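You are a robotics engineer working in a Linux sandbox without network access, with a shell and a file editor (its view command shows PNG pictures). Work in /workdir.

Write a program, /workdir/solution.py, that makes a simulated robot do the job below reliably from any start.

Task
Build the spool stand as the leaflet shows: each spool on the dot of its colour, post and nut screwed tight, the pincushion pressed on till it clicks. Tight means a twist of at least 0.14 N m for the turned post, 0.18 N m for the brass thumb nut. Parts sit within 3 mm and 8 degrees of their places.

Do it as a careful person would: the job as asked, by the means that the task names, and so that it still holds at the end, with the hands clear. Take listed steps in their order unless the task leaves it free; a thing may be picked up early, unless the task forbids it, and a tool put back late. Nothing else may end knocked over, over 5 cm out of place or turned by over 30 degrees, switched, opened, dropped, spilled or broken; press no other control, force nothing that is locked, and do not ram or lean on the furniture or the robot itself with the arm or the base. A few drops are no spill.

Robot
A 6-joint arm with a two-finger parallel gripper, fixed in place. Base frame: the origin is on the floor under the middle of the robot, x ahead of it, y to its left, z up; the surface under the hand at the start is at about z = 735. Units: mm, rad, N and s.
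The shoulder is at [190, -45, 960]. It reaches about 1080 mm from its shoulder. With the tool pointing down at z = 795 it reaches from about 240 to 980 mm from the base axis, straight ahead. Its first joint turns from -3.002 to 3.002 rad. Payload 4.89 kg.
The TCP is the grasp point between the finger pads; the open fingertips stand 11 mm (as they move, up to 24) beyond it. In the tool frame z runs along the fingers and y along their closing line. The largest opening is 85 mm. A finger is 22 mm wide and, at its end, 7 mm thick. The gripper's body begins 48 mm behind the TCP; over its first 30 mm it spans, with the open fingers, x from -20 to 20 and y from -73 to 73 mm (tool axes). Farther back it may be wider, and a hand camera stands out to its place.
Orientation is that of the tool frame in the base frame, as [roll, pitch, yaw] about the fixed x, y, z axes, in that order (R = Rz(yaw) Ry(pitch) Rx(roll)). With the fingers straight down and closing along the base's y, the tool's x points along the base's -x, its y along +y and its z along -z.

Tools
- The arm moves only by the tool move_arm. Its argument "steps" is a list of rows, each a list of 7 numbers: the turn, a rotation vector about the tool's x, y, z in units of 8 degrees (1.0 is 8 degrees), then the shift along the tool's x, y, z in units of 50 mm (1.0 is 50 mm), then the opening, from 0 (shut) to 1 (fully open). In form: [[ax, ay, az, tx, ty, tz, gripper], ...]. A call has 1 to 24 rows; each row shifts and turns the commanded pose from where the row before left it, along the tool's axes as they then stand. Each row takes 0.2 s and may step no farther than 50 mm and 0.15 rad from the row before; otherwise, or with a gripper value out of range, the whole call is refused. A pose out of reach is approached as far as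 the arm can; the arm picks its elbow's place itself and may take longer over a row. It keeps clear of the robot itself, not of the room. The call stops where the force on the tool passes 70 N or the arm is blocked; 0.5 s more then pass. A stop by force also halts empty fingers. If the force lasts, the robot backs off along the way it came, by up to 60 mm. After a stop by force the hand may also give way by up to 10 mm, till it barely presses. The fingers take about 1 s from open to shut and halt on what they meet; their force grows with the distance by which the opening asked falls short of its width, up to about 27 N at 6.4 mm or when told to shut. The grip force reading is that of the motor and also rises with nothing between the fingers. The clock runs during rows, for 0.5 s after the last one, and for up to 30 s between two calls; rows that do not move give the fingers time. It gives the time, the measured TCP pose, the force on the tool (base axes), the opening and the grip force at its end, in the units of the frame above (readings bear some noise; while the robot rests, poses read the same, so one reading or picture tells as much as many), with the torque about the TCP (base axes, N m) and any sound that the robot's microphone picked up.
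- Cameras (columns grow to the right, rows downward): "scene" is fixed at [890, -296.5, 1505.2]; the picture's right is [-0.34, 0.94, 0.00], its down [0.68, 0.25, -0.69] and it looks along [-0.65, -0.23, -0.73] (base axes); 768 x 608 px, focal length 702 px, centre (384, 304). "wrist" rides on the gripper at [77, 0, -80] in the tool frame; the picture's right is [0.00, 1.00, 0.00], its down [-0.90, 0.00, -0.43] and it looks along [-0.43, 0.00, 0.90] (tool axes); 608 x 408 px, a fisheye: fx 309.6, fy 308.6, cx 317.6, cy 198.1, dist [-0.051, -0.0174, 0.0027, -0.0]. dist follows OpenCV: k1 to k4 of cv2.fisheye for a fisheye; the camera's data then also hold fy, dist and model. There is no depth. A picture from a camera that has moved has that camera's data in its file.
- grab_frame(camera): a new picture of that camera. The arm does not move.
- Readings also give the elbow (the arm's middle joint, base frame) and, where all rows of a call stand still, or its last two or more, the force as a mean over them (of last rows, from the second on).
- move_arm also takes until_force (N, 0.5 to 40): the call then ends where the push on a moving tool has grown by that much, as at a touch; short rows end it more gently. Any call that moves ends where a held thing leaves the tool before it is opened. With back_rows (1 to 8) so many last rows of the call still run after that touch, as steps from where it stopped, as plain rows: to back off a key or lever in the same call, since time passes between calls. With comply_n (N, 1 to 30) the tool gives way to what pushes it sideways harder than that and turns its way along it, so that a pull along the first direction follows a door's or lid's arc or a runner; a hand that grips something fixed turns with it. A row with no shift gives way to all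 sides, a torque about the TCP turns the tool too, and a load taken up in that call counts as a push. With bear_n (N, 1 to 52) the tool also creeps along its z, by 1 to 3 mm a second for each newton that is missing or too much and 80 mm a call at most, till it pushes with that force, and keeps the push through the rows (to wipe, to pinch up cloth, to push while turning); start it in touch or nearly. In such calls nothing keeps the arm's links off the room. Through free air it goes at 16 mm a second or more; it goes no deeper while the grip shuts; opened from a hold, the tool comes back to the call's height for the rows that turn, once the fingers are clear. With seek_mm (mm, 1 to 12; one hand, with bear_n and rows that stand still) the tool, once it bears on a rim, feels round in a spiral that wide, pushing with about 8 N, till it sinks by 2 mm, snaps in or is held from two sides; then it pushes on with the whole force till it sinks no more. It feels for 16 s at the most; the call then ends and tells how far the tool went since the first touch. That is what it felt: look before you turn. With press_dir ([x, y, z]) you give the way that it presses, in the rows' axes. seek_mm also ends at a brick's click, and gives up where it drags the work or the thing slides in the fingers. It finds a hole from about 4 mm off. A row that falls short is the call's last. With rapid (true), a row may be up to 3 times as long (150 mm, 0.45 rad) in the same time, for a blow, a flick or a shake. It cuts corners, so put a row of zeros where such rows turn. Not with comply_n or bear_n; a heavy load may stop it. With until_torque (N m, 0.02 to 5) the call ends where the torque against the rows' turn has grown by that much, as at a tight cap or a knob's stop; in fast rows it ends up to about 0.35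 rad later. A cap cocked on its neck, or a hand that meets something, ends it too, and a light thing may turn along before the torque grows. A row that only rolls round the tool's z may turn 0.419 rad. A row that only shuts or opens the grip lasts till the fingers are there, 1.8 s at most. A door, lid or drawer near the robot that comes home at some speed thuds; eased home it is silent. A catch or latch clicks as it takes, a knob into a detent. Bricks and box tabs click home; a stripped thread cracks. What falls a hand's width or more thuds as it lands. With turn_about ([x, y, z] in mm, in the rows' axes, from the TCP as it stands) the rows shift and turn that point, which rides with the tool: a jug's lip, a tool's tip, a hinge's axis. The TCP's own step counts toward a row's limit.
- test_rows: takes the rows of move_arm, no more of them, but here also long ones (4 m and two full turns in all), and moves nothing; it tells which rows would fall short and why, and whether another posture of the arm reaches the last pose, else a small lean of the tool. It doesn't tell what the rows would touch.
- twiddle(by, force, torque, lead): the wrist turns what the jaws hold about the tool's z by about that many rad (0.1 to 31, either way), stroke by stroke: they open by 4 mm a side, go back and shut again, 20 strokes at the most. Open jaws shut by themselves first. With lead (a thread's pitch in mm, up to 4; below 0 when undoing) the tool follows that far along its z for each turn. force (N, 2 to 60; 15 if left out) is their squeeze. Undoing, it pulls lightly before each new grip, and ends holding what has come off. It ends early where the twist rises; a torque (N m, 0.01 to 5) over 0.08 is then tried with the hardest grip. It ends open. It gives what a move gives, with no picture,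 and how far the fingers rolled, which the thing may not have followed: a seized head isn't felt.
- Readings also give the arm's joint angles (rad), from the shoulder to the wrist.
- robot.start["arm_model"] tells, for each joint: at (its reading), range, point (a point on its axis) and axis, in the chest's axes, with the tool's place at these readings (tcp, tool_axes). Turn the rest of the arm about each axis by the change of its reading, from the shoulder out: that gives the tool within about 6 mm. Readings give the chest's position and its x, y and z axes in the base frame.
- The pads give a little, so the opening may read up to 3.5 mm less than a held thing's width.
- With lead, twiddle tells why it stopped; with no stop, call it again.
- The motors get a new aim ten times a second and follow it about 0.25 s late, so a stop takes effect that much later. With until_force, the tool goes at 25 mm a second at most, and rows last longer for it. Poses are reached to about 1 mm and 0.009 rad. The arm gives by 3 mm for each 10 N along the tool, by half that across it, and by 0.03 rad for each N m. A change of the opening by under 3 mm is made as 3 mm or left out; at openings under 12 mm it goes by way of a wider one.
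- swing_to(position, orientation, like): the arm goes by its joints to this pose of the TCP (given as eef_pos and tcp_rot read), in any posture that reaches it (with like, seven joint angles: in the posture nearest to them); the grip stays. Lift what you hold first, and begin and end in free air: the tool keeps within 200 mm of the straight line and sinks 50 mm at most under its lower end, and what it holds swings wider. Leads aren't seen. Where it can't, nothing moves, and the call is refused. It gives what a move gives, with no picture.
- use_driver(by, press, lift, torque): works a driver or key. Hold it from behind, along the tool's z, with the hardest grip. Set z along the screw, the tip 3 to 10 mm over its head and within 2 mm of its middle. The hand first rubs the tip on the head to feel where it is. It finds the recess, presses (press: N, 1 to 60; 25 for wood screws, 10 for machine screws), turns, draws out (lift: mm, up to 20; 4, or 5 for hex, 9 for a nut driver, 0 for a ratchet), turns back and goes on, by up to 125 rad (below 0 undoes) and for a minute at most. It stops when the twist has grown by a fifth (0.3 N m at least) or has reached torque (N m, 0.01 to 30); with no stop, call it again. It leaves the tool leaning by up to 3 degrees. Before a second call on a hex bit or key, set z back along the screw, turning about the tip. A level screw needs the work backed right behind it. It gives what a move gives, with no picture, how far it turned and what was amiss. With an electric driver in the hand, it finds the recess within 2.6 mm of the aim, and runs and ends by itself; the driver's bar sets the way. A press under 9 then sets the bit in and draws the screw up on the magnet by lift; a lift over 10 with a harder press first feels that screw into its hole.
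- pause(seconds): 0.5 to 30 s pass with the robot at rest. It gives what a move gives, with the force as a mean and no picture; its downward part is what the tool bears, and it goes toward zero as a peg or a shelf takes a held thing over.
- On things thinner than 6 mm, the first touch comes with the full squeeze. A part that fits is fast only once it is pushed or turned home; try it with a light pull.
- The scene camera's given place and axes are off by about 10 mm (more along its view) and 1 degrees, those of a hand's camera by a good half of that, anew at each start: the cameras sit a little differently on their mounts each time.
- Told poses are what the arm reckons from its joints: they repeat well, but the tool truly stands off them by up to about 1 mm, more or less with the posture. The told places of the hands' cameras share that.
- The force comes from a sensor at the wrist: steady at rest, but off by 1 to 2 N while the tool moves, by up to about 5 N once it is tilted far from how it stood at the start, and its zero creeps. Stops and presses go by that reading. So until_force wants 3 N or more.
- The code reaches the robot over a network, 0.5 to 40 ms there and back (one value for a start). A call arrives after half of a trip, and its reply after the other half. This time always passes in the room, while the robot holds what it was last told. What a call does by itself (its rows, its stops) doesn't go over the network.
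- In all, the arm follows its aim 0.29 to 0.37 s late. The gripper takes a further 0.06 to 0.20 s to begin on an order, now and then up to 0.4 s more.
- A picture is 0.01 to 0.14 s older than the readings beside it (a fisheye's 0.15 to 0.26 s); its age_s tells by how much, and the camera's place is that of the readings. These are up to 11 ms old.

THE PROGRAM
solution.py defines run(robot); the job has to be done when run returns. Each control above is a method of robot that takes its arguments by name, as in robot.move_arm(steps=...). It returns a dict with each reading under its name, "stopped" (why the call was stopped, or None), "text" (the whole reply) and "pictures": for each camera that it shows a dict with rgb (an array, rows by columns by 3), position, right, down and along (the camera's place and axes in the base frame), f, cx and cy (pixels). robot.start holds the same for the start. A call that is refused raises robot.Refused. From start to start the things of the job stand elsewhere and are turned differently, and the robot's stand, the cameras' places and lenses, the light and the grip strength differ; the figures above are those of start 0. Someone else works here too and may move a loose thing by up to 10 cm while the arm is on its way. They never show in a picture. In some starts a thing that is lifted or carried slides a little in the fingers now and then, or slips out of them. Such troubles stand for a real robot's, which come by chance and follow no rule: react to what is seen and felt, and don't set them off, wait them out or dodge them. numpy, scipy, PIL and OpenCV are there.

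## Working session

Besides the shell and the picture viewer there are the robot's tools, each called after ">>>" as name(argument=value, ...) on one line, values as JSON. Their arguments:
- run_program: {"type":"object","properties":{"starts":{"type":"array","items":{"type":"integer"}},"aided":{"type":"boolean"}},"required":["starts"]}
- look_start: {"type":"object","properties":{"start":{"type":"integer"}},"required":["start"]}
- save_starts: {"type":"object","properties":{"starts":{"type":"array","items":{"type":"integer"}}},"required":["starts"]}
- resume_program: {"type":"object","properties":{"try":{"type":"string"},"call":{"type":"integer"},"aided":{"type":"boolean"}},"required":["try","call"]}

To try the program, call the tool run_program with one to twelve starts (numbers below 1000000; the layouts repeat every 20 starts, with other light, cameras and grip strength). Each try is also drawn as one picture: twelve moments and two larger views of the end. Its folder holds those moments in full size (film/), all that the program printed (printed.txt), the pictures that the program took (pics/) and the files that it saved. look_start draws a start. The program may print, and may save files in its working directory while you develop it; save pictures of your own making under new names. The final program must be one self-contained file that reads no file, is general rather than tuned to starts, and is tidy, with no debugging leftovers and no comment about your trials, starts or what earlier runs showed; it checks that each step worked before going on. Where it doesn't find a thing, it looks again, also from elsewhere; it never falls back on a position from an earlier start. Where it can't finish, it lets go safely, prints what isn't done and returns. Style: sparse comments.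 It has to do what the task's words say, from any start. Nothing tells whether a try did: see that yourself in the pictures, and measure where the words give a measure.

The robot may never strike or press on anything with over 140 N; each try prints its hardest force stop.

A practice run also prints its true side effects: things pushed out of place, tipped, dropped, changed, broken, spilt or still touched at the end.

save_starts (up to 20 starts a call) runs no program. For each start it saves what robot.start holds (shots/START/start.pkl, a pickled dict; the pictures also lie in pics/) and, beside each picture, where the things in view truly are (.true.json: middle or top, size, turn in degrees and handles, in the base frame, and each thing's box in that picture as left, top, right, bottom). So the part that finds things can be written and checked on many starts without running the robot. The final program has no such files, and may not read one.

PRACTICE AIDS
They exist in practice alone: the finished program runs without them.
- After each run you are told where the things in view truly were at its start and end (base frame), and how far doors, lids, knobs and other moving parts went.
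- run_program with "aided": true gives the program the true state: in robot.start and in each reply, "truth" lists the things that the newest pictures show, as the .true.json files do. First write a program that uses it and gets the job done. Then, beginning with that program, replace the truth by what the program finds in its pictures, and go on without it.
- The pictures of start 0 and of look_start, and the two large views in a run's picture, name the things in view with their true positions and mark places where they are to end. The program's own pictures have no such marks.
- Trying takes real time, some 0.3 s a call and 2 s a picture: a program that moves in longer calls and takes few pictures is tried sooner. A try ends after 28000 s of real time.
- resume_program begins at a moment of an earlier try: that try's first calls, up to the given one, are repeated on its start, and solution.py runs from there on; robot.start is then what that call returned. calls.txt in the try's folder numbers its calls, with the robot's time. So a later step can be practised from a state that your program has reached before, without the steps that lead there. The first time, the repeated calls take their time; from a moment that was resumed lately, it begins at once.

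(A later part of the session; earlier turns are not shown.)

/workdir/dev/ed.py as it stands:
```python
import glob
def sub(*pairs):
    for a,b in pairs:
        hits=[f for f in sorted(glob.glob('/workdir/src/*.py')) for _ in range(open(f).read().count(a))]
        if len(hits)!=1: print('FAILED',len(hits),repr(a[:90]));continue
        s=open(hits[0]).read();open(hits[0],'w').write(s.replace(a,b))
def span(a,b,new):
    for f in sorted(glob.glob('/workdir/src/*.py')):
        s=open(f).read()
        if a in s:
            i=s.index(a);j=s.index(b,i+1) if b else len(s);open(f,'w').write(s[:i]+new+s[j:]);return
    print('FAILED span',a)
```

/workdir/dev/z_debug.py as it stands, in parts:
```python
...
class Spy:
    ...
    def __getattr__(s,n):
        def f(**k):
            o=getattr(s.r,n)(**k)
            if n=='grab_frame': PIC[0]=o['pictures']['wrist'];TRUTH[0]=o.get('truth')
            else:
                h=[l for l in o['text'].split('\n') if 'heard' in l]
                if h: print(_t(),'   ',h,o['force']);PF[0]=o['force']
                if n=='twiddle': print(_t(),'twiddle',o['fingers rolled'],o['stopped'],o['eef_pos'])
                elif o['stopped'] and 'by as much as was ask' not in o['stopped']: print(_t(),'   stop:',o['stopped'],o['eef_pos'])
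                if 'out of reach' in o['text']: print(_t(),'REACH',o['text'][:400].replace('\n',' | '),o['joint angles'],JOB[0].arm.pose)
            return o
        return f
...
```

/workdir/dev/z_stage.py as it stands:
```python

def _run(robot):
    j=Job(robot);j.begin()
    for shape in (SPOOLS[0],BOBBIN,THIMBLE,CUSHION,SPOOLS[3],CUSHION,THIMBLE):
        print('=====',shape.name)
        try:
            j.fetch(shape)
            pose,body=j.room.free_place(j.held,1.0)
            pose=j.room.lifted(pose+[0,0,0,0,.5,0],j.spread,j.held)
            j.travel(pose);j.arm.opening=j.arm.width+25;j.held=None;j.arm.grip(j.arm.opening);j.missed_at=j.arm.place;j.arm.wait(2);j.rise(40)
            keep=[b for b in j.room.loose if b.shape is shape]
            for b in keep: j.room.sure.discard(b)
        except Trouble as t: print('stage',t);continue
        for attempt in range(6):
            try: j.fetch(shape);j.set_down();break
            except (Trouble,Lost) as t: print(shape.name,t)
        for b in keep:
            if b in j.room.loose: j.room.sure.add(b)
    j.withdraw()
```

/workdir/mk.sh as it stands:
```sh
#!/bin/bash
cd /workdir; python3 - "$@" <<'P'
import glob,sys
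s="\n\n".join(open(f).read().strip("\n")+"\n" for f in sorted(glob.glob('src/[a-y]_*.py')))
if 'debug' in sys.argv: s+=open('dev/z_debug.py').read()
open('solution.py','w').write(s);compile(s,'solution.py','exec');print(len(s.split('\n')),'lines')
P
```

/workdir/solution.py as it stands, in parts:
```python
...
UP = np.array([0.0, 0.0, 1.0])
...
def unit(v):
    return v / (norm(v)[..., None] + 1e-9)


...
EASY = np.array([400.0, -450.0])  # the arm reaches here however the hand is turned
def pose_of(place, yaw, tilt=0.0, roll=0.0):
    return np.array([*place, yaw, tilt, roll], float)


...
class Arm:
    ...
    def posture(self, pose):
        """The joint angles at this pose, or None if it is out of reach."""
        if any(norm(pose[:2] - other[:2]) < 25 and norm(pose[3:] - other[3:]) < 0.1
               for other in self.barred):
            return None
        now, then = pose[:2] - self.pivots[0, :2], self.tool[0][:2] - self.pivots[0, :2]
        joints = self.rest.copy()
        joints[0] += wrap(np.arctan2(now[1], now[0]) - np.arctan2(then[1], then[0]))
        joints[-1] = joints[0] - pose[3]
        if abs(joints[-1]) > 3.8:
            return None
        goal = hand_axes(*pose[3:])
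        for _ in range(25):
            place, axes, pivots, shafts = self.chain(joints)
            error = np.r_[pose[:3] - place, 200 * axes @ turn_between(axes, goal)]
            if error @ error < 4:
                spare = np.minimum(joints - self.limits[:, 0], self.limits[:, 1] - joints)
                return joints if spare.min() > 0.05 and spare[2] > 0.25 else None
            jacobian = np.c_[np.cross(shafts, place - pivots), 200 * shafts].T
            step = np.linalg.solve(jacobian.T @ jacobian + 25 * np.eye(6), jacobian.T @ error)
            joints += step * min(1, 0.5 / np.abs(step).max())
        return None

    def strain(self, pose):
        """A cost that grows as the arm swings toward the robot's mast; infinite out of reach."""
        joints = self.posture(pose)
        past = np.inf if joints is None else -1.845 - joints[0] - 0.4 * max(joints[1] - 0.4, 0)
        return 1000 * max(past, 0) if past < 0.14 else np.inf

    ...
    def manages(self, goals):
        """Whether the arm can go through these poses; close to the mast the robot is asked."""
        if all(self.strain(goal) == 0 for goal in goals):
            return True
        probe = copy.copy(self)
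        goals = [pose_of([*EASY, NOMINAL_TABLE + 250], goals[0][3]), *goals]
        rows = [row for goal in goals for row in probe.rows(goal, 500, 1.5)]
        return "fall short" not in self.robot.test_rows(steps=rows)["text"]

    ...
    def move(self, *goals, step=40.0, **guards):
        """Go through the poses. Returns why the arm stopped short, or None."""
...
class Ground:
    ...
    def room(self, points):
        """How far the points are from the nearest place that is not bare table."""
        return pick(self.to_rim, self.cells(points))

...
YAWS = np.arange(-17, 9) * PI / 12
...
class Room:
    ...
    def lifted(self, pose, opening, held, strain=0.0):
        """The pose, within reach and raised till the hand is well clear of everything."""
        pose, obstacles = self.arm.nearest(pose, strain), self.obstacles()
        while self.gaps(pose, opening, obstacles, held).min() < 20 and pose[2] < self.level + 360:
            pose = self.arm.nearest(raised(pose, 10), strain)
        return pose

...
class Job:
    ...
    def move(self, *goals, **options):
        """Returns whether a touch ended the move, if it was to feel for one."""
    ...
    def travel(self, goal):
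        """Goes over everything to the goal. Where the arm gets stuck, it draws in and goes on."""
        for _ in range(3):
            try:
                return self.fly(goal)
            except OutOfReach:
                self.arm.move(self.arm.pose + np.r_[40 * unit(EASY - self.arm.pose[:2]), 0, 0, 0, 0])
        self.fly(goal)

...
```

>>> run_program(starts=[21], aided=true)

```text
start 21: the program ran to its end; ended at 156 s after 108 calls; force stops 0; side effects: none; picture: runs/033_start21/film.png
truly, at the start (base frame, mm): red wooden spool middle [657.0, -514.0, 755.0], turned 163.0 degrees; orange wooden spool middle [366.0, -426.0, 755.0], turned 84.0 degrees; yellow wooden spool middle [593.0, -501.0, 755.0], turned 124.0 degrees; green wooden spool middle [618.0, -589.0, 755.0], turned -82.0 degrees; blue wooden spool middle [586.0, -415.0, 755.0], turned -157.0 degrees; purple wooden spool middle [705.0, -590.0, 755.0], turned -29.0 degrees; upper tier middle [194.0, -614.0, 747.0], turned -100.0 degrees; wound steel bobbin middle [474.0, -440.0, 741.0], turned -165.0 degrees; wound steel bobbin middle [709.0, -446.0, 741.0], turned -95.0 degrees; wound steel bobbin middle [416.0, -446.0, 741.0], turned 115.0 degrees; wound steel bobbin middle [518.0, -723.0, 741.0], turned 135.0 degrees; china thimble middle [93.0, -489.0, 747.0], turned -140.0 degrees; turned post middle [294.0, -449.0, 750.0], turned 120.0 degrees; brass thumb nut middle [331.0, -729.0, 749.0], turned 125.0 degrees; pincushion top middle [167.0, -480.0, 754.0], turned -73.0 degrees; grooved post middle [85.0, -570.0, 806.0], turned 180.0 degrees
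truly, at the end (base frame, mm): red wooden spool middle [309.0, -546.0, 755.0], turned 151.0 degrees; orange wooden spool middle [366.0, -426.0, 755.0], turned 84.0 degrees; yellow wooden spool middle [593.0, -501.0, 755.0], turned 124.0 degrees; green wooden spool middle [618.0, -589.0, 755.0], turned -82.0 degrees; blue wooden spool middle [586.0, -415.0, 755.0], turned -157.0 degrees; purple wooden spool middle [705.0, -590.0, 755.0], turned -29.0 degrees; upper tier middle [194.0, -614.0, 747.0], turned -100.0 degrees; wound steel bobbin middle [474.0, -440.0, 741.0], turned -165.0 degrees; wound steel bobbin middle [709.0, -446.0, 741.0], turned -95.0 degrees; wound steel bobbin middle [416.0, -446.0, 741.0], turned 115.0 degrees; wound steel bobbin middle [518.0, -723.0, 741.0], turned 135.0 degrees; china thimble middle [93.0, -489.0, 747.0], turned -140.0 degrees; turned post middle [294.0, -449.0, 750.0], turned 120.0 degrees; brass thumb nut middle [331.0, -729.0, 749.0], turned 125.0 degrees; pincushion top middle [167.0, -480.0, 754.0], turned -73.0 degrees; grooved post middle [85.0, -570.0, 806.0], turned 180.0 degrees
.16] | gripper_width: 29.3 | grasp_force: 25.8 | joint angles: [-0.724, 0.81, 0.0, 1.838, 2.637, 2.763, -1.559] | elbow: [295.1, -198.9, 1252.9] | out of reach, approached as far as the arm can: row 1 (row 1: the arm would meet the robot's body; short by 40.0 mm and 0.0 rad) | joints  [-0.724, 0.81, 0.0, 1.838, 2.637, 2.763, -1.559] [ 404.9 -451.2  817.5    0.8    1.2   -0. ]
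[144s p15] REACH time_s: 144.5 | eef_pos: [443.7, -460.9, 817.5] | tcp_rot: [-3.136, -1.192, -2.304] | force: [2.2, 0.5, 1.9] | torque: [0.23, -0.04, -0.15] | gripper_width: 29.3 | grasp_force: 25.4 | joint angles: [-0.724, 0.81, 0.0, 1.838, 2.637, 2.763, -1.559] | elbow: [295.1, -198.9, 1252.9] | out of reach, approached as far as the arm can: row 1 (row 1: the arm would meet the robot's body; short by 15.0 mm and 0.105 rad) | joint [-0.724, 0.81, 0.0, 1.838, 2.637, 2.763, -1.559] [ 398.5 -451.6  817.3    0.8    1.5    0. ]
stage the arm did not reach
[154s p15] SET DOWN [ 310.3 -546.   753.9] [0. 0. 1.]
cpu 36
```

```bash
cd /workdir; cut -c1-170 runs/033_start21/printed.txt | grep -v "^ *$" | head -90
```

```text
[56s p13] STOCK pos_(295,-451) upp(194,-615) pin(166,-480) nut_(331,-729) red(658,-514) ora(366,-427) yel(593,-502) gre(619,-590) blu(586,-417) pur(706,-591) thi(94,-489)
===== red spool
[90s p14]  confirm red spool 0.63 [ 657.7 -514.2  753.9] lean 0.0 d [-0.2  0.1  0. ]  err[ 0.7 -0.2 -1.1] tilt0
[96s p15] TAKE red spool w 29.3 0.47 held [ 0.6 -0.3 39.8] tilt 0.00 pose [ 1.  0. -0.]
[98s p15] REACH time_s: 100.8 | eef_pos: [453.7, -463.3, 817.4] | tcp_rot: [-3.135, -1.194, -2.305] | force: [2.2, 0.7, 2.4] | torque: [0.27, -0.08, -0.13] | gripper_widt
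[101s p15] REACH time_s: 101.6 | eef_pos: [445.0, -461.4, 817.6] | tcp_rot: [-3.136, -1.192, -2.304] | force: [2.3, 1.1, 1.5] | torque: [0.17, -0.01, -0.12] | gripper_wid
[102s p15] REACH time_s: 102.5 | eef_pos: [445.0, -461.3, 817.5] | tcp_rot: [-3.136, -1.192, -2.304] | force: [2.1, 1.1, 1.7] | torque: [0.19, -0.03, -0.11] | gripper_wid
[102s p15] REACH time_s: 103.3 | eef_pos: [445.0, -461.3, 817.5] | tcp_rot: [-3.136, -1.192, -2.304] | force: [2.3, 1.1, 1.5] | torque: [0.17, 0.0, -0.13] | gripper_width
[103s p15] REACH time_s: 104.1 | eef_pos: [445.0, -461.3, 817.5] | tcp_rot: [-3.136, -1.192, -2.304] | force: [2.2, 1.0, 1.5] | torque: [0.17, 0.0, -0.12] | gripper_width
[104s p15] REACH time_s: 105.0 | eef_pos: [445.0, -461.3, 817.5] | tcp_rot: [-3.136, -1.192, -2.304] | force: [2.2, 1.1, 1.6] | torque: [0.18, -0.02, -0.12] | gripper_wid
[105s p15] REACH time_s: 105.8 | eef_pos: [445.0, -461.3, 817.5] | tcp_rot: [-3.136, -1.192, -2.304] | force: [2.2, 1.2, 1.7] | torque: [0.18, -0.02, -0.11] | gripper_wid
stage the arm did not reach
===== bobbin
[106s p15] REACH time_s: 107.2 | eef_pos: [445.0, -461.3, 817.5] | tcp_rot: [-3.136, -1.192, -2.304] | force: [2.1, 1.2, 1.7] | torque: [0.18, -0.03, -0.09] | gripper_wid
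[107s p15] REACH time_s: 108.0 | eef_pos: [445.0, -461.3, 817.5] | tcp_rot: [-3.136, -1.192, -2.304] | force: [2.0, 1.2, 1.7] | torque: [0.18, -0.03, -0.08] | gripper_wid
[108s p15] REACH time_s: 108.9 | eef_pos: [445.0, -461.3, 817.5] | tcp_rot: [-3.136, -1.192, -2.304] | force: [2.2, 0.9, 1.7] | torque: [0.2, -0.02, -0.12] | gripper_widt
[109s p15] REACH time_s: 109.7 | eef_pos: [445.0, -461.3, 817.5] | tcp_rot: [-3.136, -1.192, -2.304] | force: [2.3, 1.1, 1.8] | torque: [0.2, -0.03, -0.12] | gripper_widt
[110s p15] REACH time_s: 110.6 | eef_pos: [445.0, -461.3, 817.5] | tcp_rot: [-3.136, -1.192, -2.304] | force: [2.2, 1.1, 1.6] | torque: [0.17, -0.02, -0.11] | gripper_wid
[111s p15] REACH time_s: 111.4 | eef_pos: [445.0, -461.3, 817.5] | tcp_rot: [-3.136, -1.192, -2.304] | force: [2.1, 1.0, 1.8] | torque: [0.2, -0.03, -0.11] | gripper_widt
[111s p15] REACH time_s: 112.2 | eef_pos: [445.0, -461.3, 817.5] | tcp_rot: [-3.136, -1.192, -2.304] | force: [2.3, 1.2, 1.8] | torque: [0.19, -0.03, -0.11] | gripper_wid
stage the arm did not reach
===== thimble
[112s p15] REACH time_s: 113.6 | eef_pos: [445.0, -461.3, 817.5] | tcp_rot: [-3.136, -1.192, -2.304] | force: [2.2, 1.2, 1.5] | torque: [0.17, -0.01, -0.11] | gripper_wid
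[114s p15] REACH time_s: 114.5 | eef_pos: [445.0, -461.3, 817.5] | tcp_rot: [-3.136, -1.192, -2.304] | force: [2.3, 1.2, 1.8] | torque: [0.19, -0.02, -0.11] | gripper_wid
[114s p15] REACH time_s: 115.3 | eef_pos: [445.0, -461.3, 817.5] | tcp_rot: [-3.136, -1.192, -2.304] | force: [2.3, 1.0, 1.6] | torque: [0.18, -0.01, -0.12] | gripper_wid
[115s p15] REACH time_s: 116.2 | eef_pos: [445.0, -461.3, 817.5] | tcp_rot: [-3.136, -1.192, -2.304] | force: [2.2, 1.2, 1.7] | torque: [0.18, -0.02, -0.1] | gripper_widt
[116s p15] REACH time_s: 117.0 | eef_pos: [445.0, -461.3, 817.5] | tcp_rot: [-3.136, -1.192, -2.304] | force: [2.2, 1.0, 1.5] | torque: [0.17, -0.02, -0.11] | gripper_wid
[117s p15] REACH time_s: 117.8 | eef_pos: [445.0, -461.3, 817.5] | tcp_rot: [-3.136, -1.192, -2.304] | force: [2.2, 1.1, 1.7] | torque: [0.18, -0.03, -0.11] | gripper_wid
[118s p15] REACH time_s: 118.7 | eef_pos: [445.0, -461.3, 817.5] | tcp_rot: [-3.136, -1.192, -2.304] | force: [2.3, 1.2, 1.6] | torque: [0.17, -0.01, -0.11] | gripper_wid
stage the arm did not reach
===== pincushion
[119s p15] REACH time_s: 120.1 | eef_pos: [445.0, -461.3, 817.5] | tcp_rot: [-3.136, -1.192, -2.304] | force: [2.0, 1.1, 1.5] | torque: [0.17, -0.01, -0.09] | gripper_wid
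[120s p15] REACH time_s: 120.9 | eef_pos: [445.0, -461.3, 817.5] | tcp_rot: [-3.136, -1.192, -2.304] | force: [2.2, 1.2, 1.7] | torque: [0.18, -0.03, -0.11] | gripper_wid
[121s p15] REACH time_s: 121.8 | eef_pos: [445.0, -461.3, 817.5] | tcp_rot: [-3.136, -1.192, -2.304] | force: [2.1, 1.1, 1.7] | torque: [0.19, -0.03, -0.1] | gripper_widt
[122s p15] REACH time_s: 122.6 | eef_pos: [443.7, -460.9, 817.5] | tcp_rot: [-3.138, -1.192, -2.304] | force: [2.1, 0.5, 1.9] | torque: [0.23, -0.05, -0.15] | gripper_wid
[123s p15] REACH time_s: 123.5 | eef_pos: [443.7, -460.9, 817.5] | tcp_rot: [-3.136, -1.192, -2.304] | force: [2.2, 0.6, 1.9] | torque: [0.23, -0.05, -0.14] | gripper_wid
[124s p15] REACH time_s: 124.3 | eef_pos: [443.7, -460.9, 817.5] | tcp_rot: [-3.136, -1.192, -2.304] | force: [2.3, 0.5, 1.8] | torque: [0.22, -0.03, -0.17] | gripper_wid
[124s p15] REACH time_s: 125.1 | eef_pos: [443.7, -460.9, 817.5] | tcp_rot: [-3.136, -1.192, -2.304] | force: [2.4, 0.4, 1.8] | torque: [0.22, -0.02, -0.18] | gripper_wid
stage the arm did not reach
===== green spool
[125s p15] REACH time_s: 126.5 | eef_pos: [443.7, -460.9, 817.5] | tcp_rot: [-3.136, -1.192, -2.304] | force: [2.3, 0.4, 1.7] | torque: [0.22, -0.03, -0.18] | gripper_wid
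[126s p15] REACH time_s: 127.4 | eef_pos: [443.7, -460.9, 817.5] | tcp_rot: [-3.136, -1.192, -2.304] | force: [2.2, 0.4, 2.0] | torque: [0.24, -0.05, -0.16] | gripper_wid
[127s p15] REACH time_s: 128.2 | eef_pos: [443.7, -460.9, 817.5] | tcp_rot: [-3.136, -1.192, -2.304] | force: [2.3, 0.6, 1.8] | torque: [0.22, -0.03, -0.16] | gripper_wid
[128s p15] REACH time_s: 129.1 | eef_pos: [443.7, -460.9, 817.5] | tcp_rot: [-3.136, -1.192, -2.304] | force: [2.4, 0.4, 1.8] | torque: [0.23, -0.03, -0.19] | gripper_wid
[129s p15] REACH time_s: 129.9 | eef_pos: [443.7, -460.9, 817.5] | tcp_rot: [-3.136, -1.192, -2.304] | force: [2.3, 0.4, 1.9] | torque: [0.24, -0.05, -0.17] | gripper_wid
[130s p15] REACH time_s: 130.8 | eef_pos: [443.7, -460.9, 817.5] | tcp_rot: [-3.136, -1.192, -2.304] | force: [2.3, 0.6, 1.9] | torque: [0.23, -0.05, -0.15] | gripper_wid
[131s p15] REACH time_s: 131.6 | eef_pos: [443.7, -460.9, 817.5] | tcp_rot: [-3.136, -1.192, -2.304] | force: [2.5, 0.5, 1.8] | torque: [0.23, -0.03, -0.18] | gripper_wid
stage the arm did not reach
===== pincushion
[132s p15] REACH time_s: 133.0 | eef_pos: [443.7, -460.9, 817.5] | tcp_rot: [-3.136, -1.192, -2.304] | force: [2.2, 0.6, 2.0] | torque: [0.24, -0.05, -0.14] | gripper_wid
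[133s p15] REACH time_s: 133.8 | eef_pos: [443.7, -460.9, 817.5] | tcp_rot: [-3.136, -1.192, -2.304] | force: [2.3, 0.3, 1.9] | torque: [0.24, -0.04, -0.17] | gripper_wid
[134s p15] REACH time_s: 134.7 | eef_pos: [443.7, -460.9, 817.5] | tcp_rot: [-3.136, -1.192, -2.304] | force: [2.2, 0.3, 1.8] | torque: [0.24, -0.04, -0.17] | gripper_wid
[135s p15] REACH time_s: 135.5 | eef_pos: [443.7, -460.9, 817.5] | tcp_rot: [-3.136, -1.192, -2.304] | force: [2.3, 0.4, 1.9] | torque: [0.24, -0.04, -0.17] | gripper_wid
[136s p15] REACH time_s: 136.4 | eef_pos: [443.7, -460.9, 817.5] | tcp_rot: [-3.136, -1.192, -2.304] | force: [2.3, 0.3, 1.8] | torque: [0.23, -0.04, -0.18] | gripper_wid
[136s p15] REACH time_s: 137.2 | eef_pos: [443.7, -460.9, 817.5] | tcp_rot: [-3.136, -1.192, -2.304] | force: [2.3, 0.5, 1.8] | torque: [0.23, -0.03, -0.16] | gripper_wid
[137s p15] REACH time_s: 138.1 | eef_pos: [443.7, -460.9, 817.5] | tcp_rot: [-3.136, -1.192, -2.304] | force: [2.3, 0.4, 1.8] | torque: [0.23, -0.03, -0.16] | gripper_wid
stage the arm did not reach
===== thimble
[138s p15] REACH time_s: 139.5 | eef_pos: [443.7, -460.9, 817.5] | tcp_rot: [-3.136, -1.192, -2.304] | force: [2.4, 0.4, 1.8] | torque: [0.23, -0.03, -0.18] | gripper_wid
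[140s p15] REACH time_s: 140.3 | eef_pos: [443.7, -460.9, 817.5] | tcp_rot: [-3.136, -1.192, -2.304] | force: [2.3, 0.5, 1.9] | torque: [0.23, -0.04, -0.16] | gripper_wid
[140s p15] REACH time_s: 141.2 | eef_pos: [443.7, -460.9, 817.5] | tcp_rot: [-3.136, -1.192, -2.304] | force: [2.2, 0.4, 1.8] | torque: [0.23, -0.04, -0.16] | gripper_wid
[141s p15] REACH time_s: 142.0 | eef_pos: [443.7, -460.9, 817.5] | tcp_rot: [-3.136, -1.192, -2.304] | force: [2.3, 0.6, 2.0] | torque: [0.25, -0.05, -0.15] | gripper_wid
[142s p15] REACH time_s: 142.8 | eef_pos: [443.7, -460.9, 817.5] | tcp_rot: [-3.136, -1.192, -2.304] | force: [2.3, 0.5, 1.7] | torque: [0.22, -0.02, -0.16] | gripper_wid
[143s p15] REACH time_s: 143.7 | eef_pos: [443.7, -460.9, 817.5] | tcp_rot: [-3.136, -1.192, -2.304] | force: [2.3, 0.4, 1.8] | torque: [0.23, -0.04, -0.16] | gripper_wid
[144s p15] REACH time_s: 144.5 | eef_pos: [443.7, -460.9, 817.5] | tcp_rot: [-3.136, -1.192, -2.304] | force: [2.2, 0.5, 1.9] | torque: [0.23, -0.04, -0.15] | gripper_wid
stage the arm did not reach
[154s p15] SET DOWN [ 310.3 -546.   753.9] [0. 0. 1.]
cpu 36
```

```bash
cd /workdir/dev; cat > e3.py <<'P'
from ed import *
sub(('''                return joints if spare.min() > 0.05 and spare[2] > 0.25 else None
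''','''                folded = joints[4] > 2.62  # the hand would meet the forearm
                return joints if spare.min() > 0.05 and spare[2] > 0.25 and not folded else None
'''),
('''        """Whether the arm can go through these poses; close to the mast the robot is asked."""
        if all(self.strain(goal) == 0 for goal in goals):''','''        """Whether the arm can go through these poses; if in doubt, the robot is asked."""
        if all(self.strain(goal) == 0 and abs(goal[4]) < 0.85 for goal in goals):'''),
('''                self.arm.move(self.arm.pose + np.r_[40 * unit(EASY - self.arm.pose[:2]), 0, 0, 0, 0])
''','''                inward, tilt = unit(EASY - self.arm.pose[:2]), self.arm.pose[4]
                self.arm.move(self.arm.pose + [*(40 * inward), 10, 0, -0.25 * tilt, 0])
'''))
P
python3 e3.py; cd ..; python3 - <<'P'
s=open('/workdir/dev/z_stage.py').read()
s=s.replace("""            pose=j.room.lifted(pose+[0,0,0,0,.5,0],j.spread,j.held)
""","""            c=[j.room.lifted(pose_of(pose[:3],y,1.45),j.spread,j.held) for y in YAWS[::2] if j.arm.strain(pose_of(pose[:3]+40*UP,y,1.45))==0]
            pose=next(p for p in sorted(c,key=lambda p:p[2]) if j.arm.manages([p]));print('drop from',pose)
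""")
open('/workdir/dev/z_stage.py','w').write(s)
s=open('/workdir/dev/z_debug.py').read()
s=s.replace("o['text'][:400].replace('\\n',' | ')","o['text'].partition('as far as the arm can')[2].partition('\\n')[0][:110]")
open('/workdir/dev/z_debug.py','w').write(s)
P
./mk.sh debug; cat dev/z_stage.py >> solution.py
```

```text
1884 lines
```

>>> run_program(starts=[21], aided=true)

```text
start 21: the program ran to its end; ended at 963 s after 652 calls; force stops 0; side effects: none; picture: runs/034_start21/film.png
truly, at the start (base frame, mm): red wooden spool middle [657.0, -514.0, 755.0], turned 163.0 degrees; orange wooden spool middle [366.0, -426.0, 755.0], turned 84.0 degrees; yellow wooden spool middle [593.0, -501.0, 755.0], turned 124.0 degrees; green wooden spool middle [618.0, -589.0, 755.0], turned -82.0 degrees; blue wooden spool middle [586.0, -415.0, 755.0], turned -157.0 degrees; purple wooden spool middle [705.0, -590.0, 755.0], turned -29.0 degrees; upper tier middle [194.0, -614.0, 747.0], turned -100.0 degrees; wound steel bobbin middle [474.0, -440.0, 741.0], turned -165.0 degrees; wound steel bobbin middle [709.0, -446.0, 741.0], turned -95.0 degrees; wound steel bobbin middle [416.0, -446.0, 741.0], turned 115.0 degrees; wound steel bobbin middle [518.0, -723.0, 741.0], turned 135.0 degrees; china thimble middle [93.0, -489.0, 747.0], turned -140.0 degrees; turned post middle [294.0, -449.0, 750.0], turned 120.0 degrees; brass thumb nut middle [331.0, -729.0, 749.0], turned 125.0 degrees; pincushion top middle [167.0, -480.0, 754.0], turned -73.0 degrees; grooved post middle [85.0, -570.0, 806.0], turned 180.0 degrees
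truly, at the end (base frame, mm): red wooden spool middle [590.0, -665.0, 755.0], turned -57.0 degrees; orange wooden spool middle [366.0, -426.0, 755.0], turned 84.0 degrees; yellow wooden spool middle [593.0, -501.0, 755.0], turned 124.0 degrees; green wooden spool middle [610.0, -584.0, 755.0], turned 135.0 degrees; blue wooden spool middle [586.0, -415.0, 755.0], turned -156.0 degrees; purple wooden spool middle [705.0, -590.0, 755.0], turned -29.0 degrees; upper tier middle [193.0, -614.0, 747.0], turned -100.0 degrees; wound steel bobbin middle [530.0, -465.0, 741.0], turned -147.0 degrees; wound steel bobbin middle [709.0, -446.0, 741.0], turned -95.0 degrees; wound steel bobbin middle [416.0, -446.0, 741.0], turned 115.0 degrees; wound steel bobbin middle [518.0, -723.0, 741.0], turned 135.0 degrees; china thimble middle [310.0, -585.0, 747.0], turned 67.0 degrees; turned post middle [289.0, -441.0, 750.0], turned 119.0 degrees; brass thumb nut middle [331.0, -729.0, 749.0], turned 125.0 degrees; pincushion top middle [145.0, -465.0, 758.0], turned 42.0 degrees; grooved post middle [85.0, -570.0, 806.0], turned 180.0 degrees
-451) upp(194,-615) nut_(331,-729) ora(366,-427) yel(593,-501) blu(586,-416) pur(706,-591) bob(416,-447) bob(710,-447) bob(518,-724) red(590,-666) bob(530,-466) gre(610,-586) pin(150,-466) thi_(287,-630)
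[898s p113]  confirm thimble 0.50 [ 286.3 -629.9  742.5] lean 1.7 d [-1.1  0.3  0. ]  err[ 0.3 -1.9 -1.5] tilt90
[905s p114] TAKE thimble w 16.7 0.39 held [-11.1   0.4  16.3] tilt 1.68 pose [-0.7 -0.  -0. ]
[918s p114] SET DOWN [ 310.3 -565.9  742.5] [-0.2 -1.  -0.1]
[926s p115]  confirm thimble 0.55 [ 309.3 -566.4  742.5] lean 1.7 d [-1.  -0.5  0. ]  err[ 0.3 -0.4 -1.5] tilt90
[932s p116] TAKE thimble w 16.7 0.46 held [ 0.6  0.4 29.8] tilt -0.58 pose [-1.8  1.1 -0. ]
[943s p116] SET DOWN [ 310.3 -585.9  745.8] [0. 0. 1.]
[947s p117]  confirm thimble 0.62 [ 310.1 -585.5  745.8] lean 0.0 d [-0.3  0.4  0. ]  err[ 0.1 -0.5 -1.2] tilt0
[953s p118] TAKE thimble w 16.7 0.48 held [ 0.4 -0.7 29.8] tilt -0.00 pose [-2.4 -0.  -0. ]
[960s p118] SET DOWN [ 310.3 -585.9  745.8] [0. 0. 1.]
cpu 110
```

```bash
cd /workdir; sed -E 's/STOCK.*(.{60})$/STOCK ..\1/' runs/034_start21/printed.txt | cut -c1-150 | grep -v "^ *$" | head -90
```

```text
[56s p13] STOCK ..489) bob(474,-441) bob(416,-447) bob(710,-447) bob(518,-724)
===== red spool
[90s p14]  confirm red spool 0.67 [ 657.8 -515.   754. ] lean 0.0 d [-0.1 -0.9  0. ]  err[ 0.8 -1.  -1. ] tilt0
[97s p15] TAKE red spool w 29.3 0.49 held [ 0.1 -1.  40.1] tilt -0.00 pose [ 1. -0.  0.]
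drop from [ 574.1 -671.3  837.9   -2.9    1.4    0. ]
[130s p18] STOCK ..1) bob(416,-447) bob(710,-447) bob(518,-724) red?_(600,-672)
[141s p19]  confirm red spool 0.30 [ 602.5 -670.6  748.6] lean 1.6 d [2.5 1.1 0. ]  err[-0.5 -0.6 -0.4] tilt90
[148s p20] TAKE red spool w 30.0 0.26 held [10.3 -0.7 32.8] tilt -0.57 pose [-2.7  1.   0. ]
[159s p20] SET DOWN [ 590.3 -665.9  754. ] [0. 0. 1.]
[164s p21]  confirm red spool 0.67 [ 590.1 -663.8  754. ] lean 0.0 d [-0.3  2.1  0. ]  err[ 0.1 -0.8 -1. ] tilt180
[170s p22] TAKE red spool w 30.0 0.44 held [-0.1 -1.  41.3] tilt 0.01 pose [-1.3  0.  -0. ]
[177s p22] SET DOWN [ 590.3 -665.9  754. ] [0. 0. 1.]
===== bobbin
[181s p23]  confirm bobbin 0.66 [ 474.1 -440.9  740. ] lean 0.0 d [-0.2  0.5  0. ]  err[ 0.1 -0.9 -1. ] tilt0
[188s p24] TAKE bobbin w 20.3 0.54 held [-0.1 -0.9 26.4] tilt -0.00 pose [-1.3 -0.  -0. ]
drop from [ 517.5 -454.4  828.2   -2.9    1.4    0. ]
[194s p24]     ['heard: thud'] [0.3, 1.4, -0.1]
[215s p27] STOCK ..) bob?(710,-447) bob?(518,-724) red(590,-666) bob_(592,-447)
[226s p28]  confirm bobbin 0.42 [ 592.6 -446.2  744.4] lean 1.6 d [0.6 0.4 0. ]  err[ 0.6 -1.2 -0.6] tilt90
[232s p29] TAKE bobbin w 20.7 0.03 held [-9.8 -1.1 16.7] tilt 1.57 pose [-1.2 -0.  -0. ]
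[243s p29] SET DOWN [ 650.3 -465.9  744.4] [0.8 0.6 0. ]
[252s p30]  confirm bobbin 0.30 [ 652.4 -464.1  744.4] lean 1.6 d [2.1 1.8 0. ]  err[-0.6 -0.1 -0.6] tilt90
[258s p31] TAKE bobbin w 20.3 0.37 held [-0.5 -1.  23.8] tilt -0.57 pose [0.8 1.  0. ]
[269s p31] SET DOWN [ 530.3 -465.9  740. ] [0. 0. 1.]
[272s p32]  confirm bobbin 0.49 [ 529.2 -466.8  740. ] lean 0.0 d [-1.2 -0.9  0. ]  err[ 0.2 -0.8 -1. ] tilt0
[278s p33] TAKE bobbin w 20.3 0.48 held [ 0.1 -1.  26.5] tilt -0.00 pose [ 0.3 -0.   0. ]
[286s p33] SET DOWN [ 530.3 -465.9  740. ] [0. 0. 1.]
===== thimble
[292s p34]  confirm thimble 0.59 [  93.6 -489.4  745.8] lean 0.0 d [0.3 0.  0. ]  err[ 0.6 -0.4 -1.2] tilt0
[298s p35] TAKE thimble w 18.4 0.53 held [ 4.8 -1.  29.1] tilt -0.29 pose [-1.6 -0.3  0. ]
drop from [ 295.4 -561.   838.2   -1.8    1.4    0. ]
[304s p35]     ['heard: thud'] [1.0, 0.5, -2.9]
[326s p38] STOCK ..47) bob(518,-724) red(590,-666) bob(530,-466) thi_(310,-473)
[333s p39]  confirm thimble 0.48 [ 309.3 -472.6  742.5] lean 1.7 d [-0.2  0.1  0. ]  err[-0.7  0.4 -1.5] tilt90
[340s p40] TAKE thimble w 15.2 0.25 held [-2.   1.1 33.6] tilt -1.03 pose [-1.4  0.7 -0.3]
[340s p40]    stop: stopped in row 2: the held thing left the tool; the commanded pose is now the measured one [313.7, -480.4, 816.5]
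thimble the thimble slipped out
[357s p43] STOCK ..47) bob(518,-724) red(590,-666) bob(530,-466) thi_(300,-476)
[364s p44]  confirm thimble 0.42 [ 300.1 -475.2  742.5] lean 1.7 d [0.  0.4 0. ]  err[ 0.1  0.8 -1.5] tilt90
[371s p45] TAKE thimble w 14.4 0.28 held [-3.  -1.7 35.3] tilt -0.94 pose [-1.5  0.7 -0.4]
[378s p45]   TOUCH [-2.6  2.4  1.4] [0.3, 0.0, -1.6] [-1.8  0.7  0. ]
[380s p45] SET DOWN [ 310.3 -545.9  742.5] [-0.1 -1.  -0.1]
[384s p46]  confirm thimble 0.56 [ 304.9 -543.   742.5] lean 1.7 d [-5.5  2.9  0. ]  err[ 0.9 -0.  -1.5] tilt90
[390s p47] TAKE thimble w 17.3 0.44 held [ 0.6  1.1 29. ] tilt -0.58 pose [-1.8  1.1  0. ]
[401s p47] SET DOWN [ 310.3 -565.9  745.8] [0. 0. 1.]
[405s p48]  confirm thimble 0.63 [ 309.5 -565.4  745.8] lean 0.0 d [-0.8  0.5  0. ]  err[ 0.5 -0.4 -1.2] tilt0
[411s p49] TAKE thimble w 16.7 0.51 held [-0.  -0.6 29.7] tilt 0.00 pose [-2.4  0.  -0. ]
[418s p49] SET DOWN [ 310.3 -565.9  745.8] [0. 0. 1.]
===== pincushion
[422s p50]  confirm pincushion 0.62 [ 167.  -480.8  754.3] lean 0.0 d [ 0.6 -0.2  0. ]  err[-0.  -0.8  0.3] tilt0
[429s p51] TAKE pincushion w 47.7 0.56 held [-0.3 -1.  23.6] tilt -0.00 pose [-2.4 -0.   0. ]
drop from [ 173.  -467.2  814.7   -0.8    1.4    0. ]
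[458s p54] STOCK ..724) red(590,-666) bob(530,-466) thi(310,-566) pin(214,-486)
[462s p55]  confirm pincushion 0.28 [ 214.5 -485.3  754.3] lean 0.0 d [0.3 1.  0. ]  err[ 2.5 -1.3 -3.7] tilt140
[470s p56] TAKE pincushion w 48.1 0.20 held [ 0.1 -1.7 24.1] tilt 0.00 pose [ 0.3  0.  -0. ]
[479s p56] SET DOWN [ 170.3 -465.9  754.3] [0. 0. 1.]
===== green spool
[485s p57]  confirm green spool 0.63 [ 619.  -589.4  754. ] lean 0.0 d [-0.3  0.7  0. ]  err[ 1.  -0.4 -1. ] tilt0
[492s p58] TAKE green spool w 29.6 0.46 held [ 0.8 -0.8 40.2] tilt -0.00 pose [ 0.3 -0.  -0. ]
drop from [ 662.1 -532.9  837.4   -2.4    1.4    0. ]
[500s p58]     ['heard: thud'] [0.5, 1.3, -2.0]
[522s p61] STOCK ..6) bob(530,-466) thi(310,-566) pin(170,-466) gre?_(669,-515)
green spool the green spool is not where it was
[571s p70] STOCK ..724) red(590,-666) bob(530,-466) thi(310,-566) pin(170,-466)
[600s p74] STOCK ..724) red(590,-666) bob(530,-466) thi(310,-566) pin(170,-466)
[600s p74] STOCK ..724) red(590,-666) bob(530,-466) thi(310,-566) pin(170,-466)
[645s p82] STOCK ..724) red(590,-666) bob(530,-466) thi(310,-566) pin(170,-466)
[677s p86] STOCK ..724) red(590,-666) bob(530,-466) thi(310,-566) pin(170,-466)
[677s p86] STOCK ..724) red(590,-666) bob(530,-466) thi(310,-566) pin(170,-466)
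[720s p94] STOCK ..66) bob(530,-466) thi(310,-566) pin(170,-466) gre_(671,-515)
[731s p95]  confirm green spool 0.50 [ 673.1 -514.7  748.6] lean 1.6 d [1.7 0.5 0. ]  err[ 1.1 -0.7 -0.4] tilt90
[738s p96] TAKE green spool w 30.0 0.25 held [21.4 -1.1 15.7] tilt -1.57 pose [-3.  0. -0.]
[748s p96] SET DOWN [ 650.3 -545.9  748.6] [-0.7 -0.7  0. ]
[758s p97]  confirm green spool 0.35 [ 650.2 -544.8  748.6] lean 1.6 d [-0.2  1.1  0. ]  err[ 0.2 -0.8 -0.4] tilt90
[764s p98] TAKE green spool w 30.0 0.33 held [10.  -1.  31.8] tilt -0.57 pose [ 0.8  1.  -0. ]
[775s p98] SET DOWN [ 610.3 -585.9  754. ] [0. 0. 1.]
[779s p99]  confirm green spool 0.63 [ 608.8 -586.9  754. ] lean 0.0 d [-1.6 -1.   0. ]  err[-0.2 -0.9 -1. ] tilt180
[785s p100] TAKE green spool w 30.0 0.46 held [ 0.9 -0.8 40. ] tilt 0.00 pose [ 0.8  0.  -0. ]
[793s p100] SET DOWN [ 610.3 -585.9  754. ] [0. 0. 1.]
===== pincushion
[798s p101]  confirm pincushion 0.27 [ 172.5 -461.8  754.3] lean 0.0 d [2.2 4.2 0. ]  err[ 2.5 -0.8 -2.7] tilt132
[806s p102] TAKE pincushion w 47.7 0.24 held [ 0.4 -1.7 24.6] tilt 0.00 pose [0.3 0.  0. ]
drop from [ 174.6 -465.4  814.6   -0.8    1.4    0. ]
[834s p105] STOCK ..666) bob(530,-466) thi(310,-566) gre(610,-586) pin(110,-411)
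[838s p106]  confirm pincushion 0.34 [ 117.1 -411.6  754.3] lean 0.0 d [ 7.3 -0.7  0. ]  err[ 3.1 -0.6 -3.7] tilt92
[846s p107] TAKE pincushion w 45.6 0.26 held [-1.3 -2.6 24.3] tilt 0.00 pose [ 0.3  0.  -0. ]
[855s p107] SET DOWN [ 150.3 -465.9  754.3] [0. 0. 1.]
===== thimble
[859s p108]  confirm thimble 0.62 [ 308.9 -566.4  745.8] lean 0.0 d [-1.4 -0.5  0. ]  err[-0.1 -1.4 -1.2] tilt0
[866s p109] TAKE thimble w 18.1 0.46 held [-0.2 -1.1 30.5] tilt -0.01 pose [ 0.3 -0.   0. ]
```

```bash
cd /workdir; ls; wc -l src/*; cat mk.sh; ls dev; ls runs | tail -5
```

```text
dev
mk.sh
pics
runs
shots
solution.py
src
start0
   59 src/a_head.py
  174 src/b_view.py
   89 src/c_foot.py
  248 src/d_shape.py
  108 src/e_find.py
  142 src/f_arm.py
   62 src/g_ground.py
  149 src/h_stand.py
  224 src/i_room.py
  555 src/j_job.py
 1810 total
#!/bin/bash
cd /workdir; python3 - "$@" <<'P'
import glob,sys
s="\n\n".join(open(f).read().strip("\n")+"\n" for f in sorted(glob.glob('src/[a-y]_*.py')))
if 'debug' in sys.argv: s+=open('dev/z_debug.py').read()
open('solution.py','w').write(s);compile(s,'solution.py','exec');print(len(s.split('\n')),'lines')
P
a.png
b.png
b0.pkl
b1.pkl
b10.pkl
b11.pkl
b12.pkl
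b13.pkl
b14.pkl
b15.pkl
b16.pkl
b17.pkl
b18.pkl
b19.pkl
b2.pkl
b3.pkl
b4.pkl
b5.pkl
b6.pkl
b7.pkl
b8.pkl
b9.pkl
base.py
cal.py
cal0.npy
cal1.npy
cal10.npy
cal11.npy
cal12.npy
cal13.npy
cal14.npy
cal15.npy
cal16.npy
cal17.npy
cal18.npy
cal19.npy
cal2.npy
cal3.npy
cal4.npy
cal5.npy
cal6.npy
cal7.npy
cal8.npy
cal9.npy
col.pkl
collect.py
data.py
e1.py
e2.py
e3.py
ed.py
leaf.png
lg.py
m0.png
m1.png
m2.png
m3.png
m4.png
m7.npy
meas.py
mont.py
parts.png
src_028
src_031
sum.sh
t1.py
t2.py
t3.py
t_beg.py
t_c2.py
t_c3.py
t_cal.py
t_close.py
t_col.py
t_cprof.py
t_empty.py
t_foot.py
t_ground.py
t_held.py
t_lean.py
t_lean2.py
t_miss.py
t_opt.py
t_pins.py
t_plan.py
t_prof.py
t_reach.py
t_reach2.py
t_reach3.py
t_search.py
t_side.py
t_sight.py
t_slide.py
t_spot.py
t_thim.py
t_tier.py
t_track.py
t_true.py
track.pkl
vis0.py
z_debug.py
z_resume.py
z_stage.py
031_start39
032_start26
032_start39
033_start21
034_start21
```

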